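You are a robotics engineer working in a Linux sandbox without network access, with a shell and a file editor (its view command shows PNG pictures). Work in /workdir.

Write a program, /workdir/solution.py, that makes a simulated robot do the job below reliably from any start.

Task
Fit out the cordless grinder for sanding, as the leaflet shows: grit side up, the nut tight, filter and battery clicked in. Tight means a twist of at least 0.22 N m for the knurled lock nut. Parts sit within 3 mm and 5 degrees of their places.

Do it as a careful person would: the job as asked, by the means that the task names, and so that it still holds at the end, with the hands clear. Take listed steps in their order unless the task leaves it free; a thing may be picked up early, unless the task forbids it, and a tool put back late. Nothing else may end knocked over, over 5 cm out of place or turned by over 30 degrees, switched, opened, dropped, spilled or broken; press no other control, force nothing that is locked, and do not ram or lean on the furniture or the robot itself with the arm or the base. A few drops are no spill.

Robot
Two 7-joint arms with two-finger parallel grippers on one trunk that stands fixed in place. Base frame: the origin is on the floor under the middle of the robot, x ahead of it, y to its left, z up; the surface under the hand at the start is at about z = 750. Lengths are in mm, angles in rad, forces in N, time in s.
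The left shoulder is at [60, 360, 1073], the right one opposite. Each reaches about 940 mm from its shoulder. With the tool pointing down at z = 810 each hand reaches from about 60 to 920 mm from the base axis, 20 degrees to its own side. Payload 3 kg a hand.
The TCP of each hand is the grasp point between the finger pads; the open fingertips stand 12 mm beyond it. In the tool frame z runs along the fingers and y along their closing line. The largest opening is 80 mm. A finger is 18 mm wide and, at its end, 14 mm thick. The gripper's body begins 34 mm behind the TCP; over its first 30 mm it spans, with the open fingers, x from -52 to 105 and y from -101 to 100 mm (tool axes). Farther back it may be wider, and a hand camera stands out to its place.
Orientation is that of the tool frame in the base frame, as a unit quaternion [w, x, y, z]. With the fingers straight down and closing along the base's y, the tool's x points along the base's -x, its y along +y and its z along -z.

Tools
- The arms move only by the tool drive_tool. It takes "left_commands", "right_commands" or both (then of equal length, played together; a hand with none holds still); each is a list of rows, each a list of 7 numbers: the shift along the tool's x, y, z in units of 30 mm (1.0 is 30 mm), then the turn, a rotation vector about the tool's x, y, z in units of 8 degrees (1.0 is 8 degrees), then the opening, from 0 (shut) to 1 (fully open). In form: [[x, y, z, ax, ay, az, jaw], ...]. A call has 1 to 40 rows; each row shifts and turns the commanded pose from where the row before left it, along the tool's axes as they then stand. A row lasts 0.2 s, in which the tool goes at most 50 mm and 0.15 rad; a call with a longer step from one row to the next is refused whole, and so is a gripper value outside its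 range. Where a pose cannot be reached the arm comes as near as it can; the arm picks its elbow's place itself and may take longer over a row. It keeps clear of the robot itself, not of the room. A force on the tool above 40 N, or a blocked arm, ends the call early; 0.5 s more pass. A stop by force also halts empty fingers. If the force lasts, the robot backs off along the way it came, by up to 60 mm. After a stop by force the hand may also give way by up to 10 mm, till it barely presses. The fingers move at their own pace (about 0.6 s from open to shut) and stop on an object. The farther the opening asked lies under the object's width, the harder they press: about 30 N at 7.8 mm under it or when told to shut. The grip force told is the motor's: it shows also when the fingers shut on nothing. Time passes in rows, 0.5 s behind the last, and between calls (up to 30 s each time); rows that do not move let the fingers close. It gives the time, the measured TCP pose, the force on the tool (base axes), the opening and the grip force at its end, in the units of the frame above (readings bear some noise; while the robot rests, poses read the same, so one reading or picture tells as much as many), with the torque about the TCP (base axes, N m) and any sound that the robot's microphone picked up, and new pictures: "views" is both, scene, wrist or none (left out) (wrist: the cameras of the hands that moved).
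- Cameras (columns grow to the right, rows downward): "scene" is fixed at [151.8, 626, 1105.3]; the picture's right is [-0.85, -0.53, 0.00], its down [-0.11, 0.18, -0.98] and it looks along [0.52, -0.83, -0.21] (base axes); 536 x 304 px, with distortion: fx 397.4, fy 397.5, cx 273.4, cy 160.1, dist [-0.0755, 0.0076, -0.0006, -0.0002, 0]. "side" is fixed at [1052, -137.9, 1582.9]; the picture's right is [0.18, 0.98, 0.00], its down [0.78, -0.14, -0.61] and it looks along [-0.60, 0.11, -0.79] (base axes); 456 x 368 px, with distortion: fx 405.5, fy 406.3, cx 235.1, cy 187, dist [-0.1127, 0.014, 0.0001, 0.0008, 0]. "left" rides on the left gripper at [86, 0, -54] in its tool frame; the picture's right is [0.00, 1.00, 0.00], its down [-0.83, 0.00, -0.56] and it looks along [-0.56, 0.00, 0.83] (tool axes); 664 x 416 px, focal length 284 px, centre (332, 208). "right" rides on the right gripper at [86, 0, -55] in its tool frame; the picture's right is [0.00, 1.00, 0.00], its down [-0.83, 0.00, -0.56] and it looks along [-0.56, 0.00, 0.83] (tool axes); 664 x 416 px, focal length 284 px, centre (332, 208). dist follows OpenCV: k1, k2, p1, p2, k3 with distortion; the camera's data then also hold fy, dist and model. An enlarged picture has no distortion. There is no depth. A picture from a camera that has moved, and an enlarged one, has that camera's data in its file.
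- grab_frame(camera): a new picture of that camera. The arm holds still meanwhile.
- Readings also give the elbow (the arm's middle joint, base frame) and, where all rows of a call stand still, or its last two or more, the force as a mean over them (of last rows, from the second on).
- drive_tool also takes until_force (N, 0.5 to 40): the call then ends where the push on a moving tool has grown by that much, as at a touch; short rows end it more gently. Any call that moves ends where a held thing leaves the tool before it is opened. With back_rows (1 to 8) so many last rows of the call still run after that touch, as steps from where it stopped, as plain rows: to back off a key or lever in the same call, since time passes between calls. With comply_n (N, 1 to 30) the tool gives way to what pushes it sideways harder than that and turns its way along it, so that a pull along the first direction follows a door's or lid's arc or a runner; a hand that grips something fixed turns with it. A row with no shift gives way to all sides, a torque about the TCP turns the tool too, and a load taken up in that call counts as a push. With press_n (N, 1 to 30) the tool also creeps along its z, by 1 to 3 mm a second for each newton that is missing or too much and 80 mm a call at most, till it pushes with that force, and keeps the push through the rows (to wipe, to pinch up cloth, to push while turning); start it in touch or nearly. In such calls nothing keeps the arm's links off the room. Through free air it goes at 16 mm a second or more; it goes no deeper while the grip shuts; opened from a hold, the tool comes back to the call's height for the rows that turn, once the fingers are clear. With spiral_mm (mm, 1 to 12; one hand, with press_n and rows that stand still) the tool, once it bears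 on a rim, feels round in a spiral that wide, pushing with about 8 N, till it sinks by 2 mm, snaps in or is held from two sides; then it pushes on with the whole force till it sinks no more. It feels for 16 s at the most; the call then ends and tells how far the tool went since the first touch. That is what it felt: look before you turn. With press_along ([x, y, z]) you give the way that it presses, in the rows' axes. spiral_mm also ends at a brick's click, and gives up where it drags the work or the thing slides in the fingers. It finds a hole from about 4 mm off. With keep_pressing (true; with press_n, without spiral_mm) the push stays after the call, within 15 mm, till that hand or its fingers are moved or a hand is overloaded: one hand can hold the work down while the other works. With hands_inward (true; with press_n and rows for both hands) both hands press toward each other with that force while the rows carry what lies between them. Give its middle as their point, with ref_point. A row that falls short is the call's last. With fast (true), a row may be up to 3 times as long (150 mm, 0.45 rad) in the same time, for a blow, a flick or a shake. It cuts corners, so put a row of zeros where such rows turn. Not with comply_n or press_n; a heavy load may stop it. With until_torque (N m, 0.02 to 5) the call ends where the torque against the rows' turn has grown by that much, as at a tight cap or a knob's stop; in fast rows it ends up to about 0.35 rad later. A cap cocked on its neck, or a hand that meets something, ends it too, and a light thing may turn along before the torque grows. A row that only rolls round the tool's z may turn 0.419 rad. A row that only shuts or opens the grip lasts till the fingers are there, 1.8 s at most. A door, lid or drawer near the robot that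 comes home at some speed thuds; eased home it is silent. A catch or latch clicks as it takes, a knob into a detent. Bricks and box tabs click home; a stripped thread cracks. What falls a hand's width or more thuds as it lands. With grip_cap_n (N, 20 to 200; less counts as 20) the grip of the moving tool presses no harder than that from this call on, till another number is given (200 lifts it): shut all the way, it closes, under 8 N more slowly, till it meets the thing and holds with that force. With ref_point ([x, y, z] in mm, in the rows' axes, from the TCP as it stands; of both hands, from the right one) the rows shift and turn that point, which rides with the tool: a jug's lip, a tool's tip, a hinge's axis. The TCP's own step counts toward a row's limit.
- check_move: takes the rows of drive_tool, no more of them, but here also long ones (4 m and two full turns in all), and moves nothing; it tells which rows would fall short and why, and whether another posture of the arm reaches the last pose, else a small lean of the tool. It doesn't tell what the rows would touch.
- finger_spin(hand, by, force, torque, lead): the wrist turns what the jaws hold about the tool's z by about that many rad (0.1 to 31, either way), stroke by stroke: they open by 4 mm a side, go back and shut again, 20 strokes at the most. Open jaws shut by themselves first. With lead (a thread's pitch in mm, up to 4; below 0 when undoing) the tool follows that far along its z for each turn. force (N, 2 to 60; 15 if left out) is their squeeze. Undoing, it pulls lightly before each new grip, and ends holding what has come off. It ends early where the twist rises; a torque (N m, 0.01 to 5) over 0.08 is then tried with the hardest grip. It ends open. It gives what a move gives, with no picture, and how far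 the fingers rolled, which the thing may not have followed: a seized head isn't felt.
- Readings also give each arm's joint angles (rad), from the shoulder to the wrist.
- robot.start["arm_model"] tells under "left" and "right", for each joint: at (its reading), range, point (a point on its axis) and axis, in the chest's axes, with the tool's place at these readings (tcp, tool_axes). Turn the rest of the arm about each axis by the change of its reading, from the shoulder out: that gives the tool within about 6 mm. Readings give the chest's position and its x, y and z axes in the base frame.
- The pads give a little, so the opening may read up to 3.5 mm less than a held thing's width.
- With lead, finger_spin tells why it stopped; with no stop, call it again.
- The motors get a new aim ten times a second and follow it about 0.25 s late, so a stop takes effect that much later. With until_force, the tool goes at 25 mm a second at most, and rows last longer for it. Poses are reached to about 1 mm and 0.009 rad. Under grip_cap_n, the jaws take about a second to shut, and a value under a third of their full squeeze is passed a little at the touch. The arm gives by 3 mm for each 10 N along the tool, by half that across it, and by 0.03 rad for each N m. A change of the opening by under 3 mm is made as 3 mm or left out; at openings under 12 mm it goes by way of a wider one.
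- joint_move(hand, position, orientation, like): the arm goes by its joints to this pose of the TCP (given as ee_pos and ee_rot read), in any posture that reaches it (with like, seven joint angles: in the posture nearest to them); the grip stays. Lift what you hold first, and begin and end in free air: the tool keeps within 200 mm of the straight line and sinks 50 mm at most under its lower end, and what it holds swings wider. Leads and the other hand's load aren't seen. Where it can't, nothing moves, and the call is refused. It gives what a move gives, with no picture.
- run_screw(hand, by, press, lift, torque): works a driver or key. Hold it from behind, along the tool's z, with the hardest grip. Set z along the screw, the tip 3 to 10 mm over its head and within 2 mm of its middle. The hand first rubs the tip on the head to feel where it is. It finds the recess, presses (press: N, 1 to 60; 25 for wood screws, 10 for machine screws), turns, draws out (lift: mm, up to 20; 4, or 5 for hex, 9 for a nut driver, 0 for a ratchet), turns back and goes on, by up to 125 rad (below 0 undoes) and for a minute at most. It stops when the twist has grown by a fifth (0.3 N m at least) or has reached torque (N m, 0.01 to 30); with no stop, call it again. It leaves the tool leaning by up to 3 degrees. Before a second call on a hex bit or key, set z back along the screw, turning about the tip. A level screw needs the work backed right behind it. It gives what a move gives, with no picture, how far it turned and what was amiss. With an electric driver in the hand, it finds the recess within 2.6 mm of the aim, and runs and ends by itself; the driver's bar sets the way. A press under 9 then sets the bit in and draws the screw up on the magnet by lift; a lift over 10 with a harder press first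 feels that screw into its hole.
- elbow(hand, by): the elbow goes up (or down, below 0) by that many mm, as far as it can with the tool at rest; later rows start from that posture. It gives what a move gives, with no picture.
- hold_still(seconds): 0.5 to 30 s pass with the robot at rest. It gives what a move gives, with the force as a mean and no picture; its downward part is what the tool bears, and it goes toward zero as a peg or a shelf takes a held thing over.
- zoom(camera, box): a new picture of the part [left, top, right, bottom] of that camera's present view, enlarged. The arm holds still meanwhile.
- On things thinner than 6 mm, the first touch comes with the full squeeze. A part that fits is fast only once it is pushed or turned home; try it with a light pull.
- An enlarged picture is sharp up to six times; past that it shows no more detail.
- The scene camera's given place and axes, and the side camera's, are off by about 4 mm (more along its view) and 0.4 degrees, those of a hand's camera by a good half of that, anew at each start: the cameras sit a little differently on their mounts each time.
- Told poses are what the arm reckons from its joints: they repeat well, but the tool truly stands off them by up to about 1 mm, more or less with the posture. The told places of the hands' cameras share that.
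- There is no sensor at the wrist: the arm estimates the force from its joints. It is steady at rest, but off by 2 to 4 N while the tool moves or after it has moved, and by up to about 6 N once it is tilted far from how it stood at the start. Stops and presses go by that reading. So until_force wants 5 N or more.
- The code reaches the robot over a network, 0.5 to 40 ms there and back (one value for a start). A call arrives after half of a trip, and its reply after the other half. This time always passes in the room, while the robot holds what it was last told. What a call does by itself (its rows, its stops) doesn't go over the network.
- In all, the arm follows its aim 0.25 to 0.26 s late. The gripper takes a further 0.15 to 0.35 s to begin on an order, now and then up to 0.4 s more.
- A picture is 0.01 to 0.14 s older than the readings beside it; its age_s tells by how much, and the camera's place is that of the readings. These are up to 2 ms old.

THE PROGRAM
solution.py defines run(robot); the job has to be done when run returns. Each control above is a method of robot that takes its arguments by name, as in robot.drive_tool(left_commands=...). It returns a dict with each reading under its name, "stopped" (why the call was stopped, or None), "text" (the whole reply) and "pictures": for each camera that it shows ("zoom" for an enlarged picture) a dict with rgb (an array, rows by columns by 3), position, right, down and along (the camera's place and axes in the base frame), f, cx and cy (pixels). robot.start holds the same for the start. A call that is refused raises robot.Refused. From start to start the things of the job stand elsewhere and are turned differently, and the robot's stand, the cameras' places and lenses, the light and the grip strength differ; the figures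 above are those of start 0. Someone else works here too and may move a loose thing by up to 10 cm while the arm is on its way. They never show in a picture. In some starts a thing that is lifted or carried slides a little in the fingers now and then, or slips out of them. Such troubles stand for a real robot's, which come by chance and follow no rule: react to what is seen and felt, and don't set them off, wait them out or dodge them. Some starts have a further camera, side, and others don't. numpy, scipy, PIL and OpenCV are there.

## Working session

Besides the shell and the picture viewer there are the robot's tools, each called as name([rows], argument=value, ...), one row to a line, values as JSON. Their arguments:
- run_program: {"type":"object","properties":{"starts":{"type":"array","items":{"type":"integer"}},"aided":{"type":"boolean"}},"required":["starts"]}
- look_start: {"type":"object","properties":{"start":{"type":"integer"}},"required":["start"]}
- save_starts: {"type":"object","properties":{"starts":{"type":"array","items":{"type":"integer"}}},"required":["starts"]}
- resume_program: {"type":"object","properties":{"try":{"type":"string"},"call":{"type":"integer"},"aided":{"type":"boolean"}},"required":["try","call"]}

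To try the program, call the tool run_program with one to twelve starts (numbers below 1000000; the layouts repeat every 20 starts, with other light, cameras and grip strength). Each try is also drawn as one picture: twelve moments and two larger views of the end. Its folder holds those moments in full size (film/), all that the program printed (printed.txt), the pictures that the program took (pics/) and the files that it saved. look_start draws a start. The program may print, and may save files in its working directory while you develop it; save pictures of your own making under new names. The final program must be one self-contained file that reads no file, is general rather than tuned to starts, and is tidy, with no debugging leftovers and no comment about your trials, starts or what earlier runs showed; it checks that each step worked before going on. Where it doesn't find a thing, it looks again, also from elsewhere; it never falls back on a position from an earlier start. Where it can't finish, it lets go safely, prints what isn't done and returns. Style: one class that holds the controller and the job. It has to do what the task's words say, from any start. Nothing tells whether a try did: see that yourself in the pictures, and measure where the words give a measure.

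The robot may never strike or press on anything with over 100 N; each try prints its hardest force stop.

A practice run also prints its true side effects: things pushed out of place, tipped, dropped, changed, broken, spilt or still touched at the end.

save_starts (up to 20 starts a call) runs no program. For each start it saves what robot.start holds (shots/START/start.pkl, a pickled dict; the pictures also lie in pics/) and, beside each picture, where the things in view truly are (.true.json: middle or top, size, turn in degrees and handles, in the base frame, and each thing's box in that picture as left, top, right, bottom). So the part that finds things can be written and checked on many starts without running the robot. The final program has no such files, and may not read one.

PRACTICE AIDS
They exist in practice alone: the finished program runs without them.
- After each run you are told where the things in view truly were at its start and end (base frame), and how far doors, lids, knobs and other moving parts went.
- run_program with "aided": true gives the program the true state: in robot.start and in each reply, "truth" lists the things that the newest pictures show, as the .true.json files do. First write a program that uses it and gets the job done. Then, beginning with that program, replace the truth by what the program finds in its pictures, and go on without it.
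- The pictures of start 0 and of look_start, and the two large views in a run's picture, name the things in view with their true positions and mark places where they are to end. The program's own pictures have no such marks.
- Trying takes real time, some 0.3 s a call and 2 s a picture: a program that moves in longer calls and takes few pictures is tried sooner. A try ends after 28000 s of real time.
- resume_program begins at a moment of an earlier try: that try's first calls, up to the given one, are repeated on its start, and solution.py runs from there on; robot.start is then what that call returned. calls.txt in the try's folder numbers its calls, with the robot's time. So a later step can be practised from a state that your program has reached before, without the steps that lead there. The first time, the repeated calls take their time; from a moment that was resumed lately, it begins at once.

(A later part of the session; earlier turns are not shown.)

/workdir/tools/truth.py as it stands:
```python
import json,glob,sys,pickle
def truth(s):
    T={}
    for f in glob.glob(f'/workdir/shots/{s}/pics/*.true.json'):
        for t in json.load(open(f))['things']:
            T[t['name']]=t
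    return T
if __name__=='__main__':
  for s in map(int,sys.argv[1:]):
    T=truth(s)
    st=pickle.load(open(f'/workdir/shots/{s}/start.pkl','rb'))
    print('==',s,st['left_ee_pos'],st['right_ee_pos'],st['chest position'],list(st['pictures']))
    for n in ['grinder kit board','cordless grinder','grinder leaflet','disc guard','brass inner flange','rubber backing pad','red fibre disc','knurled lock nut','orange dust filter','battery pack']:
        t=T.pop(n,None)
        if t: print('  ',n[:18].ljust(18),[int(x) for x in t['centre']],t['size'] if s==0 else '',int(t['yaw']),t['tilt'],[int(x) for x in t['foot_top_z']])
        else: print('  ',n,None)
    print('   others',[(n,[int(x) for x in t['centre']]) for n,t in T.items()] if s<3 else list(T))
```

run_program(starts=[200,201,208,211,212,213,214,215,216,217])

```text
start 200: the program ran to its end; ended at 813 s after 445 calls; force stops 0; side effects: none; picture: runs/053_start200/film.png
truly, at the start (base frame, mm): disc guard middle [710.0, 147.0, 785.0], turned -90.0 degrees; brass inner flange middle [466.0, -22.0, 764.0], turned 73.0 degrees; rubber backing pad middle [715.0, 0.0, 803.0], turned -90.0 degrees; red fibre disc middle [715.0, -135.0, 805.0], turned -90.0 degrees; knurled lock nut middle [642.0, -319.0, 774.0], turned 103.0 degrees; orange dust filter middle [710.0, -285.0, 793.0], turned -90.0 degrees; battery pack middle [576.0, 182.0, 792.0], turned 100.0 degrees; used sanding disc middle [535.0, 405.0, 851.0], turned -90.0 degrees; grinder pad middle [535.0, 405.0, 844.0], turned to 0.0 degrees (shut 0.0, open 360.0); cordless grinder middle [604.0, -71.0, 833.0], turned -90.0 degrees; glue spreader middle [575.0, 555.0, 1021.0], turned -65.0 degrees; laminate chip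 middle [390.0, -365.0, 751.0], turned -30.0 degrees; flat file middle [605.0, 325.0, 752.0], turned 3.0 degrees; angle grinder middle [656.0, 405.0, 786.0], turned 180.0 degrees; grinder switch middle [633.0, 439.0, 780.0], slid to 0.0 (shut 0.0, open 11.0); cut-off glue bottle middle [575.0, 555.0, 885.0], turned -90.0 degrees
truly, at the end (base frame, mm): disc guard middle [604.0, -161.0, 857.0], turned -89.0 degrees; brass inner flange middle [605.0, -180.0, 856.0], turned -114.0 degrees; rubber backing pad middle [604.0, -180.0, 868.0], turned 0.0 degrees; red fibre disc middle [603.0, -180.0, 876.0], turned 8.0 degrees; knurled lock nut middle [604.0, -179.0, 882.0], turned 7.0 degrees; orange dust filter middle [605.0, -29.0, 831.0], turned -90.0 degrees; battery pack middle [605.0, 46.0, 822.0], turned -91.0 degrees; glue spreader middle [575.0, 555.0, 1021.0], turned -65.0 degrees; used sanding disc middle [535.0, 405.0, 851.0], turned -90.0 degrees; grinder pad middle [535.0, 405.0, 844.0], turned to 0.0 degrees (shut 0.0, open 360.0); cut-off glue bottle middle [575.0, 555.0, 885.0], turned -90.0 degrees; angle grinder middle [656.0, 405.0, 786.0], turned 180.0 degrees; grinder switch middle [633.0, 439.0, 780.0], slid to 0.0 (shut 0.0, open 11.0); laminate chip middle [390.0, -365.0, 751.0], turned -30.0 degrees; laminate chip middle [490.0, 575.0, 751.0], turned 30.0 degrees
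truly, parts that move: grinder pad turns from 0 (shut) to 360 (open) degrees: 0 at the start, 0 to 0 on the way, 0 at the end; grinder switch slides from 0 (shut) to 11 (open) mm: 0 at the start, 0 to 0 on the way, 0 at the end; spindle lock button slides from 0 (shut) to 4 (open) mm: -0 at the start, -0 to -0 on the way, -0 at the end
Fitting the flange: the fingers did not get to the flange.
The grinder is fitted out.

start 201: the program ran to its end; ended at 833 s after 486 calls; force stops 0; side effects: none; picture: runs/053_start201/film.png
truly, at the start (base frame, mm): disc guard middle [688.0, 264.0, 770.0], turned 152.0 degrees; brass inner flange middle [449.0, -310.0, 754.0], turned 130.0 degrees; rubber backing pad middle [715.0, 0.0, 803.0], turned -90.0 degrees; red fibre disc middle [715.0, -135.0, 805.0], turned -90.0 degrees; knurled lock nut middle [692.0, -223.0, 774.0], turned 76.0 degrees; orange dust filter middle [710.0, -285.0, 793.0], turned -90.0 degrees; battery pack middle [572.0, 237.0, 787.0], turned 90.0 degrees; used sanding disc middle [535.0, 405.0, 851.0], turned -90.0 degrees; grinder pad middle [535.0, 405.0, 844.0], turned to 0.0 degrees (shut 0.0, open 360.0); flat file middle [605.0, 325.0, 752.0], turned 3.0 degrees; cordless grinder middle [604.0, -71.0, 833.0], turned -90.0 degrees; glue spreader middle [575.0, 555.0, 1021.0], turned -65.0 degrees; angle grinder middle [656.0, 405.0, 786.0], turned -180.0 degrees; grinder switch middle [633.0, 439.0, 780.0], slid to 0.0 (shut 0.0, open 11.0); cut-off glue bottle middle [575.0, 555.0, 885.0], turned -90.0 degrees; laminate chip middle [390.0, -365.0, 751.0], turned -30.0 degrees
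truly, at the end (base frame, mm): disc guard middle [605.0, -161.0, 857.0], turned -90.0 degrees; brass inner flange middle [605.0, -179.0, 856.0], turned -10.0 degrees; rubber backing pad middle [604.0, -180.0, 868.0], turned 2.0 degrees; red fibre disc middle [604.0, -180.0, 876.0], turned 10.0 degrees; knurled lock nut middle [605.0, -179.0, 882.0], turned 71.0 degrees; orange dust filter middle [605.0, -29.0, 831.0], turned -90.0 degrees; battery pack middle [605.0, 46.0, 822.0], turned -89.0 degrees; glue spreader middle [575.0, 555.0, 1021.0], turned -65.0 degrees; used sanding disc middle [535.0, 405.0, 851.0], turned -90.0 degrees; grinder pad middle [535.0, 405.0, 844.0], turned to 0.0 degrees (shut 0.0, open 360.0); cut-off glue bottle middle [575.0, 555.0, 885.0], turned -90.0 degrees; laminate chip middle [475.0, 485.0, 751.0], turned -65.0 degrees; angle grinder middle [656.0, 405.0, 786.0], turned -180.0 degrees; grinder switch middle [633.0, 439.0, 780.0], slid to 0.0 (shut 0.0, open 11.0); laminate chip middle [390.0, -365.0, 751.0], turned -30.0 degrees; laminate chip middle [490.0, 575.0, 751.0], turned 30.0 degrees
truly, parts that move: grinder pad turns from 0 (shut) to 360 (open) degrees: 0 at the start, 0 to 0 on the way, 0 at the end; grinder switch slides from 0 (shut) to 11 (open) mm: 0 at the start, 0 to 0 on the way, 0 at the end; spindle lock button slides from 0 (shut) to 4 (open) mm: -0 at the start, -0 to -0 on the way, -0 at the end
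Fitting the flange: the flange slipped out of the fingers.
Fitting the flange: the flange slipped out of the fingers.
Fitting the lock nut: the lock nut slipped out of the fingers.
The grinder is fitted out.

start 208: the program ran to its end; ended at 840 s after 452 calls; force stops 0; side effects: none; picture: runs/053_start208/film.png
truly, at the start (base frame, mm): disc guard middle [710.0, 297.0, 785.0], turned -90.0 degrees; brass inner flange middle [441.0, 147.0, 754.0], turned -28.0 degrees; rubber backing pad middle [715.0, 150.0, 803.0], turned -90.0 degrees; red fibre disc middle [715.0, 15.0, 805.0], turned -90.0 degrees; knurled lock nut middle [571.0, -99.0, 774.0], turned -23.0 degrees; orange dust filter middle [710.0, -135.0, 793.0], turned -90.0 degrees; battery pack middle [652.0, 405.0, 783.0], turned 60.0 degrees; used sanding disc middle [535.0, 555.0, 851.0], turned -90.0 degrees; grinder pad middle [535.0, 555.0, 844.0], turned to 0.0 degrees (shut 0.0, open 360.0); cordless grinder middle [604.0, 79.0, 833.0], turned -90.0 degrees; glue spreader middle [575.0, 705.0, 1021.0], turned -65.0 degrees; flat file middle [605.0, 475.0, 752.0], turned 3.0 degrees; angle grinder middle [656.0, 555.0, 786.0], turned 180.0 degrees; cut-off glue bottle middle [575.0, 705.0, 885.0], turned -90.0 degrees; laminate chip middle [475.0, 635.0, 751.0], turned -65.0 degrees; grinder kit board middle [720.0, 65.0, 785.0], turned -90.0 degrees
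truly, at the end (base frame, mm): disc guard middle [605.0, -11.0, 857.0], turned -91.0 degrees; brass inner flange middle [605.0, -30.0, 856.0], turned -30.0 degrees; rubber backing pad middle [605.0, -30.0, 868.0], turned 1.0 degrees; red fibre disc middle [604.0, -30.0, 876.0], turned 38.0 degrees; knurled lock nut middle [605.0, -30.0, 882.0], turned -20.0 degrees; orange dust filter middle [605.0, 120.0, 831.0], turned -90.0 degrees; battery pack middle [605.0, 196.0, 822.0], turned -90.0 degrees; used sanding disc middle [535.0, 555.0, 851.0], turned -90.0 degrees; grinder pad middle [535.0, 555.0, 844.0], turned to 0.0 degrees (shut 0.0, open 360.0); glue spreader middle [575.0, 705.0, 1021.0], turned -65.0 degrees
truly, parts that move: grinder pad turns from 0 (shut) to 360 (open) degrees: 0 at the start, 0 to 0 on the way, 0 at the end
Fitting the lock nut: the lock nut slipped out of the fingers.
Fitting the lock nut: the lock nut slipped out of the fingers.
Fitting the battery: the left hand fell short by 4 mm.
The grinder is fitted out.

start 211: the program ran to its end; ended at 732 s after 390 calls; force stops 0; side effects: none; picture: runs/053_start211/film.png
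truly, at the start (base frame, mm): disc guard middle [710.0, 197.0, 785.0], turned -90.0 degrees; brass inner flange middle [552.0, -294.0, 772.0], turned 109.0 degrees; rubber backing pad middle [715.0, 50.0, 803.0], turned -90.0 degrees; red fibre disc middle [715.0, -85.0, 805.0], turned -90.0 degrees; knurled lock nut middle [610.0, -250.0, 774.0], turned -90.0 degrees; orange dust filter middle [710.0, -235.0, 793.0], turned -90.0 degrees; battery pack middle [692.0, 294.0, 785.0], turned 90.0 degrees; cordless grinder middle [604.0, -21.0, 833.0], turned -90.0 degrees; used sanding disc middle [535.0, 455.0, 851.0], turned -90.0 degrees; grinder pad middle [535.0, 455.0, 844.0], turned to 0.0 degrees (shut 0.0, open 360.0); flat file middle [605.0, 375.0, 752.0], turned 3.0 degrees; angle grinder middle [656.0, 455.0, 786.0], turned 180.0 degrees; grinder kit board middle [720.0, -35.0, 785.0], turned -90.0 degrees; grinder leaflet middle [866.0, -35.0, 901.0], turned -90.0 degrees; glue spreader middle [575.0, 605.0, 1021.0], turned -65.0 degrees; laminate chip middle [720.0, -350.0, 751.0], turned 50.0 degrees
truly, at the end (base frame, mm): disc guard middle [605.0, -112.0, 857.0], turned -91.0 degrees; brass inner flange middle [606.0, -130.0, 856.0], turned 109.0 degrees; rubber backing pad middle [606.0, -130.0, 868.0], turned -1.0 degrees; red fibre disc middle [604.0, -131.0, 876.0], turned 10.0 degrees; knurled lock nut middle [605.0, -130.0, 882.0], turned 146.0 degrees; orange dust filter middle [605.0, 20.0, 831.0], turned -90.0 degrees; battery pack middle [605.0, 95.0, 822.0], turned -90.0 degrees; glue spreader middle [575.0, 605.0, 1021.0], turned -65.0 degrees; used sanding disc middle [535.0, 455.0, 851.0], turned -90.0 degrees; grinder pad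 middle [535.0, 455.0, 844.0], turned to 0.0 degrees (shut 0.0, open 360.0); cut-off glue bottle middle [575.0, 605.0, 885.0], turned -90.0 degrees; angle grinder middle [656.0, 455.0, 786.0], turned 180.0 degrees
truly, parts that move: grinder pad turns from 0 (shut) to 360 (open) degrees: 0 at the start, 0 to 0 on the way, 0 at the end
The grinder is fitted out.

start 212: the program ran to its end; ended at 682 s after 372 calls; force stops 0; side effects: none; picture: runs/053_start212/film.png
truly, at the start (base frame, mm): disc guard middle [580.0, 239.0, 774.0], turned 93.0 degrees; brass inner flange middle [491.0, -279.0, 772.0], turned -45.0 degrees; rubber backing pad middle [715.0, 0.0, 803.0], turned -90.0 degrees; red fibre disc middle [715.0, -135.0, 805.0], turned -90.0 degrees; knurled lock nut middle [640.0, -252.0, 774.0], turned -164.0 degrees; orange dust filter middle [710.0, -285.0, 793.0], turned -90.0 degrees; battery pack middle [565.0, 147.0, 806.0], turned -90.0 degrees; used sanding disc middle [535.0, 405.0, 851.0], turned -90.0 degrees; grinder pad middle [535.0, 405.0, 844.0], turned to 0.0 degrees (shut 0.0, open 360.0); glue spreader middle [575.0, 555.0, 1021.0], turned -65.0 degrees; flat file middle [605.0, 325.0, 752.0], turned 3.0 degrees; angle grinder middle [656.0, 405.0, 786.0], turned 180.0 degrees; cordless grinder middle [604.0, -71.0, 833.0], turned -90.0 degrees; grinder switch middle [633.0, 439.0, 780.0], slid to 0.0 (shut 0.0, open 11.0); cut-off glue bottle middle [575.0, 555.0, 885.0], turned -90.0 degrees; laminate chip middle [720.0, -400.0, 751.0], turned 50.0 degrees
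truly, at the end (base frame, mm): disc guard middle [605.0, -162.0, 857.0], turned -90.0 degrees; brass inner flange middle [604.0, -180.0, 856.0], turned -56.0 degrees; rubber backing pad middle [605.0, -180.0, 868.0], turned 1.0 degrees; red fibre disc middle [604.0, -180.0, 876.0], turned 8.0 degrees; knurled lock nut middle [605.0, -180.0, 882.0], turned -169.0 degrees; orange dust filter middle [605.0, -30.0, 831.0], turned -90.0 degrees; battery pack middle [605.0, 45.0, 822.0], turned -90.0 degrees; glue spreader middle [575.0, 555.0, 1021.0], turned -65.0 degrees; used sanding disc middle [535.0, 405.0, 851.0], turned -90.0 degrees; grinder pad middle [535.0, 405.0, 844.0], turned to 0.0 degrees (shut 0.0, open 360.0); cut-off glue bottle middle [575.0, 555.0, 885.0], turned -90.0 degrees; angle grinder middle [656.0, 405.0, 786.0], turned 180.0 degrees; grinder switch middle [633.0, 439.0, 780.0], slid to 0.0 (shut 0.0, open 11.0); laminate chip middle [390.0, -365.0, 751.0], turned -30.0 degrees
truly, parts that move: grinder pad turns from 0 (shut) to 360 (open) degrees: 0 at the start, 0 to 0 on the way, 0 at the end; grinder switch slides from 0 (shut) to 11 (open) mm: 0 at the start, 0 to 0 on the way, 0 at the end
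The grinder is fitted out.

start 213: the program ran to its end; ended at 649 s after 326 calls; force stops 0; side effects: none; picture: runs/053_start213/film.png
truly, at the start (base frame, mm): disc guard middle [710.0, 247.0, 785.0], turned -90.0 degrees; brass inner flange middle [438.0, -175.0, 754.0], turned 7.0 degrees; rubber backing pad middle [715.0, 100.0, 803.0], turned -90.0 degrees; red fibre disc middle [715.0, -35.0, 805.0], turned -90.0 degrees; knurled lock nut middle [620.0, -162.0, 774.0], turned -69.0 degrees; orange dust filter middle [710.0, -185.0, 792.0], turned -90.0 degrees; battery pack middle [565.0, 247.0, 806.0], turned -90.0 degrees; cordless grinder middle [604.0, 29.0, 833.0], turned -90.0 degrees; glue spreader middle [575.0, 655.0, 1021.0], turned -65.0 degrees; used sanding disc middle [535.0, 505.0, 851.0], turned -90.0 degrees; grinder pad middle [535.0, 505.0, 844.0], turned to 0.0 degrees (shut 0.0, open 360.0); laminate chip middle [390.0, -265.0, 751.0], turned -30.0 degrees; laminate chip middle [720.0, -300.0, 751.0], turned 50.0 degrees; angle grinder middle [656.0, 505.0, 786.0], turned 180.0 degrees; flat file middle [605.0, 425.0, 752.0], turned 3.0 degrees; grinder kit board middle [720.0, 15.0, 785.0], turned -90.0 degrees
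truly, at the end (base frame, mm): disc guard middle [605.0, -61.0, 857.0], turned -90.0 degrees; brass inner flange middle [606.0, -79.0, 856.0], turned 6.0 degrees; rubber backing pad middle [606.0, -80.0, 868.0], turned 1.0 degrees; red fibre disc middle [604.0, -80.0, 876.0], turned 39.0 degrees; knurled lock nut middle [605.0, -80.0, 882.0], turned -75.0 degrees; orange dust filter middle [605.0, 70.0, 831.0], turned -90.0 degrees; battery pack middle [605.0, 145.0, 822.0], turned -90.0 degrees; glue spreader middle [575.0, 655.0, 1021.0], turned -65.0 degrees; used sanding disc middle [535.0, 505.0, 851.0], turned -90.0 degrees; grinder pad middle [535.0, 505.0, 844.0], turned to 0.0 degrees (shut 0.0, open 360.0); cut-off glue bottle middle [575.0, 655.0, 885.0], turned -90.0 degrees
truly, parts that move: grinder pad turns from 0 (shut) to 360 (open) degrees: 0 at the start, 0 to 0 on the way, 0 at the end
The grinder is fitted out.

start 214: the program ran to its end; ended at 701 s after 373 calls; force stops 0; side effects: none; picture: runs/053_start214/film.png
truly, at the start (base frame, mm): disc guard middle [672.0, 233.0, 785.0], turned 148.0 degrees; brass inner flange middle [489.0, -238.0, 772.0], turned 59.0 degrees; rubber backing pad middle [715.0, 50.0, 803.0], turned -90.0 degrees; red fibre disc middle [715.0, -85.0, 805.0], turned -90.0 degrees; knurled lock nut middle [633.0, -200.0, 774.0], turned 155.0 degrees; orange dust filter middle [710.0, -235.0, 792.0], turned -90.0 degrees; battery pack middle [565.0, 197.0, 806.0], turned -90.0 degrees; laminate chip middle [720.0, -350.0, 751.0], turned 50.0 degrees; cordless grinder middle [604.0, -21.0, 833.0], turned -90.0 degrees; used sanding disc middle [535.0, 455.0, 851.0], turned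 -90.0 degrees; grinder pad middle [535.0, 455.0, 844.0], turned to 0.0 degrees (shut 0.0, open 360.0); glue spreader middle [575.0, 605.0, 1021.0], turned -65.0 degrees; laminate chip middle [390.0, -315.0, 751.0], turned -30.0 degrees; grinder kit board middle [720.0, -35.0, 785.0], turned -90.0 degrees; grinder leaflet middle [866.0, -35.0, 901.0], turned -90.0 degrees; flat file middle [605.0, 375.0, 752.0], turned 3.0 degrees
truly, at the end (base frame, mm): disc guard middle [605.0, -112.0, 857.0], turned -90.0 degrees; brass inner flange middle [606.0, -130.0, 856.0], turned 59.0 degrees; rubber backing pad middle [605.0, -130.0, 868.0], turned 0.0 degrees; red fibre disc middle [604.0, -130.0, 876.0], turned 9.0 degrees; knurled lock nut middle [605.0, -130.0, 882.0], turned 155.0 degrees; orange dust filter middle [605.0, 20.0, 831.0], turned -90.0 degrees; battery pack middle [605.0, 95.0, 822.0], turned -89.0 degrees; glue spreader middle [575.0, 605.0, 1021.0], turned -65.0 degrees; used sanding disc middle [535.0, 455.0, 851.0], turned -90.0 degrees; grinder pad middle [535.0, 455.0, 844.0], turned to 0.0 degrees (shut 0.0, open 360.0); cut-off glue bottle middle [575.0, 605.0, 885.0], turned -90.0 degrees; angle grinder middle [656.0, 455.0, 786.0], turned 180.0 degrees
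truly, parts that move: grinder pad turns from 0 (shut) to 360 (open) degrees: 0 at the start, 0 to 0 on the way, 0 at the end
The grinder is fitted out.

start 215: the program ran to its end; ended at 736 s after 394 calls; force stops 0; side effects: none; picture: runs/053_start215/film.png
truly, at the start (base frame, mm): disc guard middle [662.0, 293.0, 774.0], turned -92.0 degrees; brass inner flange middle [493.0, -62.0, 754.0], turned -47.0 degrees; rubber backing pad middle [765.0, 50.0, 803.0], turned -90.0 degrees; red fibre disc middle [765.0, -85.0, 805.0], turned -90.0 degrees; knurled lock nut middle [660.0, -250.0, 774.0], turned -90.0 degrees; orange dust filter middle [760.0, -235.0, 793.0], turned -90.0 degrees; battery pack middle [654.0, 188.0, 792.0], turned -159.0 degrees; used sanding disc middle [585.0, 455.0, 851.0], turned -90.0 degrees; grinder pad middle [585.0, 455.0, 844.0], turned to 0.0 degrees (shut 0.0, open 360.0); cordless grinder middle [654.0, -21.0, 833.0], turned -90.0 degrees; laminate chip middle [440.0, -315.0, 751.0], turned -30.0 degrees; glue spreader middle [625.0, 605.0, 1021.0], turned -65.0 degrees; flat file middle [655.0, 375.0, 752.0], turned 3.0 degrees; angle grinder middle [706.0, 455.0, 786.0], turned -180.0 degrees; cut-off glue bottle middle [625.0, 605.0, 885.0], turned -90.0 degrees
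truly, at the end (base frame, mm): disc guard middle [656.0, -112.0, 857.0], turned -91.0 degrees; brass inner flange middle [656.0, -129.0, 856.0], turned -53.0 degrees; rubber backing pad middle [655.0, -129.0, 868.0], turned 8.0 degrees; red fibre disc middle [654.0, -130.0, 876.0], turned 8.0 degrees; knurled lock nut middle [655.0, -130.0, 882.0], turned 172.0 degrees; orange dust filter middle [655.0, 20.0, 831.0], turned -90.0 degrees; battery pack middle [655.0, 96.0, 822.0], turned -90.0 degrees; glue spreader middle [625.0, 605.0, 1021.0], turned -65.0 degrees; used sanding disc middle [585.0, 455.0, 851.0], turned -90.0 degrees; grinder pad middle [585.0, 455.0, 844.0], turned to 0.0 degrees (shut 0.0, open 360.0); cut-off glue bottle middle [625.0, 605.0, 885.0], turned -90.0 degrees
truly, parts that move: grinder pad turns from 0 (shut) to 360 (open) degrees: 0 at the start, 0 to 0 on the way, 0 at the end; spindle lock button slides from 0 (shut) to 4 (open) mm: -0 at the start, -0 to -0 on the way, -0 at the end
The grinder is fitted out.

start 216: the program ran to its end; ended at 710 s after 351 calls; force stops 0; side effects: none; picture: runs/053_start216/film.png
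truly, at the start (base frame, mm): disc guard middle [723.0, 222.0, 785.0], turned -156.0 degrees; brass inner flange middle [568.0, -171.0, 772.0], turned -61.0 degrees; rubber backing pad middle [765.0, 50.0, 803.0], turned -90.0 degrees; red fibre disc middle [765.0, -85.0, 805.0], turned -90.0 degrees; knurled lock nut middle [641.0, -216.0, 774.0], turned 93.0 degrees; orange dust filter middle [760.0, -235.0, 792.0], turned -90.0 degrees; battery pack middle [615.0, 197.0, 806.0], turned -90.0 degrees; used sanding disc middle [585.0, 455.0, 851.0], turned -90.0 degrees; grinder pad middle [585.0, 455.0, 844.0], turned to 0.0 degrees (shut 0.0, open 360.0); glue spreader middle [625.0, 605.0, 1021.0], turned -65.0 degrees; cordless grinder middle [654.0, -21.0, 833.0], turned -90.0 degrees; flat file middle [655.0, 375.0, 752.0], turned 3.0 degrees; angle grinder middle [706.0, 455.0, 786.0], turned 180.0 degrees; cut-off glue bottle middle [625.0, 605.0, 885.0], turned -90.0 degrees; laminate chip middle [525.0, 535.0, 751.0], turned -65.0 degrees; grinder kit board middle [770.0, -35.0, 785.0], turned -90.0 degrees
truly, at the end (base frame, mm): disc guard middle [655.0, -112.0, 857.0], turned -89.0 degrees; brass inner flange middle [656.0, -130.0, 856.0], turned -60.0 degrees; rubber backing pad middle [655.0, -130.0, 868.0], turned 1.0 degrees; red fibre disc middle [654.0, -130.0, 876.0], turned 10.0 degrees; knurled lock nut middle [655.0, -130.0, 882.0], turned -64.0 degrees; orange dust filter middle [655.0, 20.0, 831.0], turned -90.0 degrees; battery pack middle [655.0, 95.0, 822.0], turned -90.0 degrees; glue spreader middle [625.0, 605.0, 1021.0], turned -65.0 degrees; used sanding disc middle [585.0, 455.0, 851.0], turned -90.0 degrees; grinder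 pad middle [585.0, 455.0, 844.0], turned to 0.0 degrees (shut 0.0, open 360.0); cut-off glue bottle middle [625.0, 605.0, 885.0], turned -90.0 degrees
truly, parts that move: grinder pad turns from 0 (shut) to 360 (open) degrees: 0 at the start, 0 to 0 on the way, 0 at the end
The grinder is fitted out.

start 217: the program ran to its end; ended at 801 s after 395 calls; force stops 0; side effects: none; picture: runs/053_start217/film.png
truly, at the start (base frame, mm): disc guard middle [710.0, 147.0, 785.0], turned -90.0 degrees; brass inner flange middle [437.0, -192.0, 754.0], turned 162.0 degrees; rubber backing pad middle [715.0, 0.0, 803.0], turned -90.0 degrees; red fibre disc middle [715.0, -135.0, 805.0], turned -90.0 degrees; knurled lock nut middle [628.0, -280.0, 774.0], turned 169.0 degrees; orange dust filter middle [710.0, -285.0, 793.0], turned -90.0 degrees; battery pack middle [618.0, 250.0, 782.0], turned 82.0 degrees; used sanding disc middle [535.0, 405.0, 851.0], turned -90.0 degrees; grinder pad middle [535.0, 405.0, 844.0], turned to 0.0 degrees (shut 0.0, open 360.0); cordless grinder middle [604.0, -71.0, 833.0], turned -90.0 degrees; flat file middle [605.0, 325.0, 752.0], turned 3.0 degrees; glue spreader middle [575.0, 555.0, 1021.0], turned -65.0 degrees; angle grinder middle [656.0, 405.0, 786.0], turned 180.0 degrees; grinder kit board middle [720.0, -85.0, 785.0], turned -90.0 degrees; cut-off glue bottle middle [575.0, 555.0, 885.0], turned -90.0 degrees; laminate chip middle [475.0, 485.0, 751.0], turned -65.0 degrees
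truly, at the end (base frame, mm): disc guard middle [605.0, -162.0, 857.0], turned -89.0 degrees; brass inner flange middle [605.0, -180.0, 856.0], turned 161.0 degrees; rubber backing pad middle [606.0, -180.0, 868.0], turned -2.0 degrees; red fibre disc middle [604.0, -181.0, 876.0], turned 7.0 degrees; knurled lock nut middle [605.0, -180.0, 882.0], turned 12.0 degrees; orange dust filter middle [605.0, -30.0, 831.0], turned -90.0 degrees; battery pack middle [605.0, 45.0, 822.0], turned -90.0 degrees; glue spreader middle [575.0, 555.0, 1021.0], turned -65.0 degrees; used sanding disc middle [535.0, 405.0, 851.0], turned -90.0 degrees; grinder pad middle [535.0, 405.0, 844.0], turned to 0.0 degrees (shut 0.0, open 360.0); cut-off glue bottle middle [575.0, 555.0, 885.0], turned -90.0 degrees; angle grinder middle [656.0, 405.0, 786.0], turned 180.0 degrees; laminate chip middle [390.0, -365.0, 751.0], turned -30.0 degrees
truly, parts that move: grinder pad turns from 0 (shut) to 360 (open) degrees: 0 at the start, 0 to 0 on the way, 0 at the end
The grinder is fitted out.
```

```bash
cd /workdir && cp solution.py dev/solution_053.py && rm -rf dev/src_053 && cp -r src dev/src_053 && ls runs/053_start200 runs/053_start200/film && tail -5 runs/053_start200/calls.txt | cut -c1-300
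```

```text
runs/053_start200:
calls.txt
film
film.png
pics
printed.txt
solution.py

runs/053_start200/film:
00_0s.png
01_34s.png
02_72s.png
03_97s.png
04_147s.png
05_186s.png
06_262s.png
07_324s.png
08_460s.png
09_583s.png
10_758s.png
11_813s.png
441 808.9 s check_move
442 808.9 s grab_frame
443 809.0 s zoom
444 809.6 s check_move
445 812.7 s drive_tool
```

View /workdir/runs/053_start208/film.png

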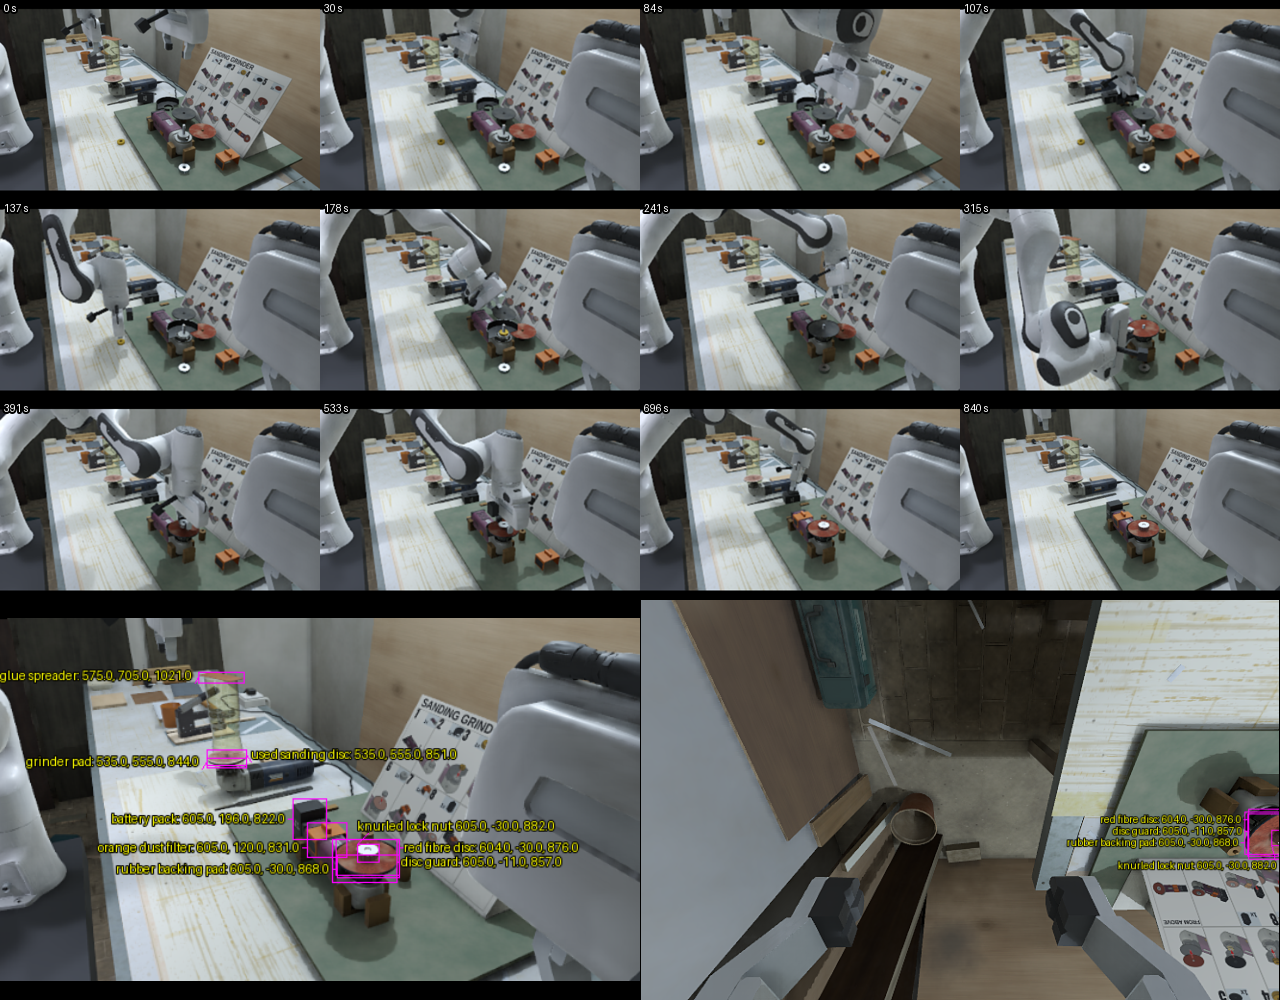

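```bash
cd /workdir && cat runs/{038,040,047,050,053}_*/printed.txt | grep -E "^(Fitting|Trouble|Not in place|The grinder)" | sed -E 's/[0-9]+/N/g' | cut -c1-130 | sort | uniq -c | sort -rn | head -50; ls runs | sed 's/_start.*//' | uniq -c | awk '{printf "%s:%s ", $2, $1}'
```

```text
     42 The grinder is fitted out.
     24 Fitting the fibre disc: no free way for the left hand.
     11 Fitting the lock nut: the lock nut slipped out of the fingers.
      8 Fitting the flange: no free way for the right hand.
      7 Fitting the lock nut: the fingers did not get hold of the lock nut.
      7 Fitting the battery: no free way for the right hand.
      6 Fitting the battery: the battery slipped out of the fingers.
      5 Trouble: no free way for the right hand.
      5 Fitting the battery: no grip serves for fitting the battery.
      4 Trouble: the fibre disc could not be fitted.
      4 Not in place: fibre disc, lock nut, filter, battery.
      4 Fitting the flange: the flange slipped out of the fingers.
      4 Fitting the fibre disc: there is no room for the left hand.
      4 Fitting the fibre disc: the measures of the fibre disc do not agree.
      3 Trouble: the battery has shifted too far in the fingers.
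      3 Fitting the filter: the filter slipped out of the fingers.
      3 Fitting the backing pad: the backing pad is not to be seen in the fingers.
      2 Trouble: the battery could not be fitted.
      2 Not in place: battery.
      2 Fitting the lock nut: the right hand fell short by N mm.
      2 Fitting the lock nut: the lock nut is no longer where it was.
      2 Fitting the lock nut: stopped in row N (right hand): the force on the tool changed by as much as was asked; the commanded pose now
      2 Fitting the battery: the left hand fell short by N mm.
      1 Trouble: the lock nut could not be fitted.
      1 Trouble: the left hand fell short by N mm.
      1 Trouble: the flange could not be fitted.
      1 Trouble: the battery is not to be seen in the fingers.
      1 Not in place: lock nut, filter, battery.
      1 Not in place: flange, backing pad, fibre disc, lock nut, filter, battery.
      1 Fitting the lock nut: there is no room to grip the lock nut.
      1 Fitting the lock nut: the lock nut did not become tight.
      1 Fitting the guard: the guard slipped out of the fingers.
      1 Fitting the guard: the guard is no longer where it was.
      1 Fitting the flange: the flange is no longer where it was.
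      1 Fitting the flange: the fingers did not get to the flange.
      1 Fitting the fibre disc: the fingers did not get hold of the fibre disc.
      1 Fitting the battery: the fingers did not get to the battery.
      1 Fitting the battery: the battery is no longer where it was.
      1 Fitting the battery: the battery has shifted too far in the fingers.
      1 Fitting the battery: the battery does not click in.
      1 Fitting the backing pad: the backing pad slipped out of the fingers.
002:1 004:1 005:1 006:1 007:1 008:10 009:10 010:2 011:1 012:1 013:1 014:1 015:1 016:1 017:1 018:1 019:1 020:1 021:1 022:1 023:1 024:1 025:1 026:1 027:4 028:1 029:1 030:1 031:8 032:12 033:12 034:2 035:4 036:1 037:1 038:10 039:6 040:10 047:10 050:10 051:1 052:8 053:10 
```

```bash
cd /workdir && cat dev/m_chaos2.py; cat dev/m_all.py; cat dev/wrap.py | head -80; cat tools/core.py | head -70
```

```text
def main(rb):
    j=traced(rb); rb.say('CHAOS',chaos(rb,j,{'fibre disc':1},5)); ins=j.install
    def install(part,step):
        if part is NUT: raise ValueError('enough')
        ins(part,step)
    j.install=install
    try: j.run()
    except ValueError as e:
        if 'enough' not in str(e): raise
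        print('DISC DONE')
def main(rb):
    traced(rb).run()


# ======== dev only
import pickle as _pk, time as _time, traceback as _tb, zlib as _z
np.set_printoptions(precision=2, suppress=True, linewidth=170)
class Rec:
    def __init__(s,robot): s.r=robot; s.start=robot.start; s.Refused=robot.Refused; s.log=[]; s.truth={}; s.note(robot.start); s.t0=_time.time(); s.tcall=0; s.out=[]; s.states={}; s.job=None
    def note(s,r):
        for t in r.get('truth') or []: s.truth[t['name']]=t
    def __getattr__(s,n):
        def f(**k):
            t=_time.time()
            try: r=getattr(s.r,n)(**k)
            except s.Refused as e: s.log.append((n,k,str(e))); s.say('REFUSED',n,str(e)[:200]); raise
            s.tcall+=_time.time()-t
            s.log.append((n,k,r)); s.note(r)
            return r
        return f
    def say(s,*a): s.out.append('[%d] '%(len(s.log)+BASE)+' '.join(str(x) for x in a))
    def save(s):
        if 'replay' in vars(s.r): print('\n'.join(s.out)); return
        def slim(r):
            if isinstance(r,str): return r
            r=dict(r); r['pictures']={c:{k:v for k,v in p.items() if k!='rgb'} for c,p in (r.get('pictures') or {}).items()}; return r
        _pk.dump((slim(s.start),[(n,k,slim(r)) for n,k,r in s.log]),open('rec.pkl','wb'))
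        if s.job: snap(s,s.job); _pk.dump(s.states,open('states.pkl','wb'))
        s.say('real %.0f s, in calls %.0f'%(_time.time()-s.t0,s.tcall))
        open('log.txt','w').write('\n'.join(s.out)+'\n')
TN={'guard':'disc guard','flange':'brass inner flange','backing pad':'rubber backing pad','fibre disc':'red fibre disc','lock nut':'knurled lock nut','filter':'orange dust filter','battery':'battery pack'}
def cmp(rb,part,f):
    t=rb.truth.get(TN[part.name])
    if f is None: return 'None'
    c=apply(f.pose,part.middle); fw=-f.pose[:3,1]
    return '%s merit %.2f at %s yaw %.1f tilt %.1f'%(part.name,f.merit,c,np.degrees(np.arctan2(fw[1],fw[0])),angle(f.pose[:3,2],Z))+(' | err %s true yaw %s tilt %s'%(c-t['centre'],t['yaw'],t['tilt']) if t else '')
def run(robot):
    rb=Rec(robot)
    try: main(rb)
    except Exception: print(_tb.format_exc()[-100:]); rb.say('TRACE',[(f.name,f.lineno) for f in _tb.extract_tb(__import__('sys').exc_info()[2]) if f.name!='g'],_tb.format_exc().splitlines()[-1])
    finally: rb.save()
def short(v):
    if isinstance(v,np.ndarray) and v.shape==(4,4): return '<%s %s>'%(v[:3,3].round(1),rotvec(v).round(1))
    if hasattr(v,'name') and hasattr(v,'solids'): return v.name
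    if hasattr(v,'rgb'): return 'view'
    if callable(v): return ''
    if hasattr(v,'roll'): return '{%s %s d%d w%.0f r%d %s}'%(v.hand,short(v.grip.pose),v.depth,v.grip.width,v.roll,short(v.target))
    if isinstance(v,Record): return '{'+' '.join('%s=%s'%(k,short(x)) for k,x in vars(v).items())+'}'
    if isinstance(v,(list,tuple)): return '['+','.join(short(x) for x in v[:4])+']'
    if isinstance(v,float): return '%.2f'%v
    return str(v)
QUIET='attempt call tool_of rows drive go grip things obstacles body_room finger_room room_at in_reach routes picture awkwardness choose_grip spare_places carrying held_place use park off_post off_rest nudge height_over leads_on plan_watch follow_route mishap effort shows ways_to_lie loose_parts neighbours is_on_post levelled take_stock'.split()
def snap(rb,j):
    d={k:v for k,v in vars(j).items() if k!='robot' and not callable(v)}
    d['reading']={k:v for k,v in j.reading.items() if k.startswith(('left','right'))}
    if j.held: d['held']=Record(**{**vars(j.held),'part':j.held.part.name})
    rb.states[len(rb.log)+BASE]=_z.compress(_pk.dumps(d))
def traced(rb):
    rb.start={'pictures':{},**rb.start}; j=GrinderJob(rb); depth=[0]; rb.job=j
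    if STATE:
        d=_pk.loads(_z.decompress(bytes.fromhex(STATE))); vars(j).update(d); j.reading.update(rb.start); rb.start=dict(j.reading)
        j.lost.update({p.name:apply(inverse(j.kit),j.tool[:3,3]) for p in PARTS if p.name not in j.places and p.name not in j.lost and not (j.held and j.held.part==p.name)})
        if j.held: j.held.part=[p for p in PARTS if p.name==j.held.part][0]; j.hand=j.held.hand
    def wrap(n,f):
        def g(*a,**k):
            t=_time.time(); i=len(rb.out); rb.say(' '*depth[0]+n,*map(short,a)); depth[0]+=1; k0=j.kit; c0=len(rb.log)
            try: r=f(*a,**k)
            except RuntimeError as e: rb.out[i]+=' !! '+str(e).split('; the comm')[0][-50:]; raise
            finally: depth[0]-=1
            x=''
            if n in('sight_kit','sight_spindle'): p=apply(inverse(k0)@j.tool,30*Z); x='moved %s kit %s s%.2f n%d'%(apply(j.kit,p)-apply(k0,p),short(j.kit),FIT[0].support,FIT[0].count)
            if n=='sight_held': x='in hand %s at %s m%.2f'%(short(j.held.pose),short(j.held_place()),LAST[0].merit)
            if n=='settle': x='%d calls, at %s'%(len(rb.log)-c0,short(j.held_place()))
            if n=='travel': x='%d calls room %.0f j %s'%(len(rb.log)-c0,j.room_at(a[0]),np.round(j.reading[j.hand+'_joint angles'],1))
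            if n in('search','inspect'): x=short(j.places.get(a[0].name))
            if n=='sight': x='%s %s m%.2f n%d'%(r,short(j.places[a[0].name]),BEST[0].merit,BEST[0].count)
            elif r is not None and not x: x=short(r)
            rb.out[i]+=' -> '+x+(' (%.0fs)'%(_time.time()-t) if _time.time()-t>4 else '')
            return r
        return g
    for n,f in vars(GrinderJob).items():
        if callable(f) and n[0]!='_' and n not in QUIET: setattr(j,n,wrap(n,getattr(j,n)))
import glob,pickle,sys,json,time
for _f in sorted(glob.glob('/workdir/src/*.py')): exec(compile(open(_f).read(),_f,'exec'))
np.set_printoptions(precision=2, suppress=True, linewidth=170)
def rpose(r,h):
    q=r[h+'_ee_rot']; return frame(r[h+'_ee_pos'],Rotation.from_quat([*q[1:],q[0]]).as_matrix())
def load(f,mount=None):
    p=pickle.load(open(f,'rb')); r=p['read']
    h=min(('left','right'),key=lambda h:np.linalg.norm(np.array(r[h+'_ee_pos'])-p['position']))
    v=make_view(p,rpose(r,h),r[h+'_opening'],np.eye(4),np.eye(4) if mount is None else mount[h]); v.hand=h; v.name=f; v.truth=p.get('truth'); v.pic=p
    return v
def draw(v,things,others=(),sc=1,gain=1.4):
    im=(255*(v.rgb[:,:,::-1]/255)**(1/gain)).astype(np.uint8); im=cv2.resize(im,None,fx=sc,fy=sc,interpolation=cv2.INTER_CUBIC)
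    for i,(s,p) in enumerate(things):
        P,A,rim=visible_edges(s,p,v,[t for j,t in enumerate(things) if j!=i]+list(others))
        for q,r in zip(project(v,P)[0],rim): cv2.circle(im,tuple(np.round(((q+.5)*sc-.5)*8).astype(int)),6,(0,0,255) if r else (255,255,0),-1,cv2.LINE_AA,3)
    return im[::-1,::-1].copy()
def mont(ims,cols,out='/tmp/m.png'):
    H=max(i.shape[0] for i in ims);W=max(i.shape[1] for i in ims)
    M=np.zeros((-(-len(ims)//cols)*H,cols*W,3),np.uint8)
    for k,i in enumerate(ims): M[k//cols*H:k//cols*H+i.shape[0],k%cols*W:k%cols*W+i.shape[1]]=i
    cv2.imwrite(out,M)

import os
sys.path.insert(0,'/workdir/tools')
from truth import truth
TN={'guard':'disc guard','flange':'brass inner flange','backing pad':'rubber backing pad','fibre disc':'red fibre disc','lock nut':'knurled lock nut','filter':'orange dust filter','battery':'battery pack'}
def run_pics(d):
    """pictures of a run, with readings if there is a record"""
    fs=[f for f in sorted(glob.glob(d+'/pics/*.png'),key=lambda f:int(os.path.basename(f).split('_')[0])) if not os.path.basename(f).startswith('000')]
    out=[]
    if os.path.exists(d+'/rec.pkl'):
        st,log=pickle.load(open(d+'/rec.pkl','rb')); read=dict(st); base=min(pickle.load(open(d+'/states.pkl','rb'))) if os.path.exists(d+'/states.pkl') else 0; i=len(fs)-sum(len(r['pictures']) for n,k,r in log if not isinstance(r,str))
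        for c,(n,k,r) in enumerate(log):
            if isinstance(r,str): continue
            read.update(r)
            for cam,p in r['pictures'].items():
                h=k['camera']; out.append(Record(file=fs[i],p=p,hand=h,tool=rpose(read,h),opening=read[h+'_opening'],call=c+1+base,zoom=cam=='zoom',truth={t['name']:t for t in r.get('truth') or []})); i+=1
    else:
        h=None
        for f in fs:
            p=json.load(open(f[:-4]+'.json')); c=f[:-4].split('_')[-1]; h=h if c=='zoom' else c
            cam=frame(p['position'],np.column_stack([p[k] for k in('right','down','along')]))
            out.append(Record(file=f,p=p,hand=h,tool=cam@inverse(CAMERA),opening=79.9,call=0,zoom=c=='zoom',truth={}))
    return out
def pview(q,cams=None):
    p=dict(q.p); p['rgb']=cv2.imread(q.file)[:,:,::-1]
    v=make_view(p,q.tool,q.opening,**(cams[q.hand] if cams else {})); v.name=q.file; return v
def run_setup(d):
    P=run_pics(d); c=d+'/setup.pkl'
    if not os.path.exists(c):
        cams={}
        for h in('left','right'):
            v=pview([q for q in P if q.hand==h][0]); cams[h]=dict(mount=find_mount(v)[0],white=white_of(v))
        kit=find_kit([pview([q for q in P if q.hand==h][0],cams) for h in cams]).pose
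        pickle.dump((cams,kit),open(c,'wb'))
    return (P,*pickle.load(open(c,'rb')))
def fixed(kit): return [(KIT,kit),(LEAFLET,kit@LEAFLET_POSE),(PAD,kit@frame(PAD_POST)),(DISC,kit@frame(DISC_POST))]
import zlib
def state(d,c):
    return Record(**pickle.loads(zlib.decompress(pickle.load(open(d+'/states.pkl','rb'))[c])))
def sh(v): return '<%s %s>'%(v[:3,3].round(2),rotvec(v).round(1))
def gv(d,name):
    q=[q for q in run_pics(d) if name in q.file][0]; S=pickle.load(open(d+'/states.pkl','rb')); s=state(d,q.call)
    return pview(q,s.cameras),s
def job_at(d,c):
    class R: start={'pictures':{}}
    j=GrinderJob(R); vars(j).update(vars(state(d,c)))
    if j.held: j.held.part=[p for p in PARTS if p.name==j.held.part][0]
    return j
def cv_(d,c):
```

```bash
cd /workdir && for r in 027 031 032 033 035 038 039 040 047 050 052 053; do echo "$r n=$(ls -d runs/${r}_* | wc -l): $(cat runs/${r}_*/printed.txt | grep -oE "the [a-z ]+ slipped out" | sed 's/.*the \([a-z ]*\) slipped out/\1/' | sort | uniq -c | tr -s ' ' | tr '\n' ',')"; done; cat tools/slips.py; cat tools/slides.py
```

```text
027 n=4: 
031 n=8:  1 lock nut,
032 n=12:  5 flange,
033 n=12: 
035 n=4:  4 flange, 1 guard, 2 lock nut,
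038 n=10:  1 battery, 1 guard, 2 lock nut,
039 n=6: 
040 n=10:  3 battery, 3 filter, 1 lock nut,
047 n=10:  1 backing pad, 2 battery, 1 flange, 5 lock nut,
050 n=10:  1 flange,
052 n=8:  6 fibre disc,
053 n=10:  2 flange, 3 lock nut,
import pickle,glob,sys,numpy as np
for d in sorted(sum((glob.glob('/workdir/runs/%s_*'%a) for a in sys.argv[1:]),[])):
    st,log=pickle.load(open(d+'/rec.pkl','rb')); prev=dict(st)
    for c,(n,k,r) in enumerate(log):
        if isinstance(r,str): continue
        for h in('left','right'):
            if h+'_opening' in r and n=='drive_tool' and h+'_commands' in k and k[h+'_commands'][-1][6]==0 and ('left the tool' in str(r['stopped'])): print(d[-11:],c+1,h,'rows',len(k[h+'_commands']),'z %.0f->%.0f'%(prev[h+'_ee_pos'][2]-768,r[h+'_ee_pos'][2]-768),'o',prev[h+'_opening'],r[h+'_opening'],r.get('heard'),str(r['stopped'])[:70])
        if 'thud' in str(r.get('heard')): print(d[-11:],c+1,n,'thud')
        prev.update(r)
import re,glob,sys,numpy as np
for d in sorted(sum((glob.glob('/workdir/runs/%s_*'%a) for a in sys.argv[1:]),[])):
    last=None; out=[]
    for l in open(d+'/log.txt'):
        m=re.search(r' take(?:_by_rim)? (\w+)',l)
        if m: last=None; name=m.group(1)
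        m=re.search(r'sight_held +-> in hand <\[([^\]]*)\]',l)
        if m:
            p=np.array(m.group(1).split(),float)
            if last is not None and np.linalg.norm(p-last)>2.2 and name not in('backing',): out.append('%s%s %s->%s'%(name,l[:l.index(']')+1],last,p))
            last=p
    if out: print(d[-11:],'; '.join(out))
```

```bash
cd /workdir && python3 tools/slips.py 031 032 033 035 038 039 040 047 050 | cut -c1-110 | head -60; for r in 031 032 033 035 039; do echo $r $(grep -l "lay_on fibre" runs/${r}_*/log.txt | wc -l)  $(grep -l "lay_on backing" runs/${r}_*/log.txt | wc -l); done
```

```text
031_start10 209 right rows 4 z 42->42 o 34.4 7.8 None stopped in row 4 (right hand): the held thing left the t
032_start11 113 drive_tool thud
032_start11 177 drive_tool thud
032_start13 221 drive_tool thud
032_start16 85 right rows 5 z 39->106 o 27.2 0.0 None stopped in row 4 (right hand): the held thing left the t
032_start16 142 drive_tool thud
032_start18 165 drive_tool thud
032_start18 201 drive_tool thud
032_start22 72 left rows 5 z 38->103 o 27.4 0.0 None stopped in row 3 (left hand): the held thing left the too
032_start22 93 right rows 5 z 39->125 o 28.5 0.0 None stopped in row 4 (right hand): the held thing left the t
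032_start22 110 right rows 5 z 13->38 o 28.9 0.0 None stopped in row 5 (right hand): the held thing left the t
032_start22 220 drive_tool thud
/032_start8 81 left rows 5 z -4->21 o 29.0 0.0 None stopped in row 5 (left hand): the held thing left the tool
/032_start8 137 drive_tool thud
/035_start1 53 left rows 6 z 28->122 o 4.2 0.0 None stopped in row 5 (left hand): the held thing left the tool
/035_start1 103 right rows 6 z 18->148 o 27.2 0.0 thud stopped in row 6 (right hand): the held thing left the 
/035_start1 103 drive_tool thud
/035_start1 120 right rows 6 z 19->148 o 27.2 0.0 thud stopped in row 6 (right hand): the held thing left the 
/035_start1 120 drive_tool thud
/035_start1 137 right rows 6 z 19->149 o 29.1 0.0 thud stopped in row 6 (right hand): the held thing left the 
/035_start1 137 drive_tool thud
/035_start1 295 right rows 1 z 41->43 o 27.2 0.0 None stopped in row 1 (right hand): the held thing left the t
/035_start1 377 right rows 5 z 13->38 o 34.2 0.0 None stopped in row 5 (right hand): the held thing left the t
035_start10 84 right rows 6 z 21->132 o 29.0 0.0 None stopped in row 6 (right hand): the held thing left the t
038_start49 326 right rows 5 z 39->109 o 35.3 0.0 None stopped in row 4 (right hand): the held thing left the 
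038_start49 344 right rows 5 z 39->149 o 34.4 0.0 thud stopped in row 5 (right hand): the held thing left the 
038_start49 344 drive_tool thud
038_start58 47 left rows 5 z 26->52 o 4.0 0.0 None stopped in row 5 (left hand): the held thing left the tool;
038_start58 390 left rows 24 z 82->113 o 56.0 0.0 None stopped in row 10 (left hand): the held thing left the 
040_start43 305 left rows 6 z 84->149 o 56.2 0.0 None stopped in row 5 (left hand): the held thing left the to
040_start50 402 left rows 7 z 85->128 o 56.0 31.9 None stopped in row 4 (left hand): the held thing left the t
040_start62 317 right rows 6 z 74->201 o 7.1 0.0 thud stopped in row 6 (right hand): the held thing left the t
040_start62 317 drive_tool thud
040_start62 333 right rows 6 z 75->203 o 7.1 0.0 thud stopped in row 6 (right hand): the held thing left the t
040_start62 333 drive_tool thud
040_start64 260 right rows 6 z 43->53 o 34.4 0.0 None stopped in row 5 (right hand): the held thing left the t
040_start64 353 right rows 5 z 50->75 o 7.0 0.0 None stopped in row 5 (right hand): the held thing left the to
040_start67 341 left rows 3 z 101->102 o 55.9 0.0 None stopped in row 3 (left hand): the held thing left the t
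047_start53 241 right rows 5 z 42->57 o 35.0 0.0 None stopped in row 5 (right hand): the held thing left the t
047_start53 258 right rows 5 z 40->114 o 34.5 0.0 None stopped in row 4 (right hand): the held thing left the 
047_start55 227 right rows 5 z 178->58 o 34.8 0.0 None stopped in row 5 (right hand): the held thing left the 
047_start56 73 right rows 5 z 38->125 o 27.2 13.5 None stopped in row 4 (right hand): the held thing left the 
047_start56 127 left rows 4 z 229->184 o 3.6 0.0 None stopped in row 3 (left hand): the held thing left the to
047_start56 285 drive_tool thud
047_start56 286 right rows 10 z 150->150 o 27.2 0.0 None stopped in row 1 (right hand): the held thing left th
047_start56 424 left rows 6 z 85->138 o 56.0 0.0 None stopped in row 5 (left hand): the held thing left the to
047_start77 254 right rows 5 z 177->56 o 35.4 22.1 None stopped in row 5 (right hand): the held thing left the
047_start77 438 right rows 9 z 85->130 o 56.0 31.7 None stopped in row 6 (right hand): the held thing left the
50_start104 70 right rows 5 z 14->39 o 28.7 0.0 None stopped in row 5 (right hand): the held thing left the to
50_start118 155 left rows 23 z 58->71 o 4.3 0.0 None stopped in row 7 (left hand): the held thing left the too
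031 7 7
032 9 12
033 0 12
035 3 3
039 0 0
```

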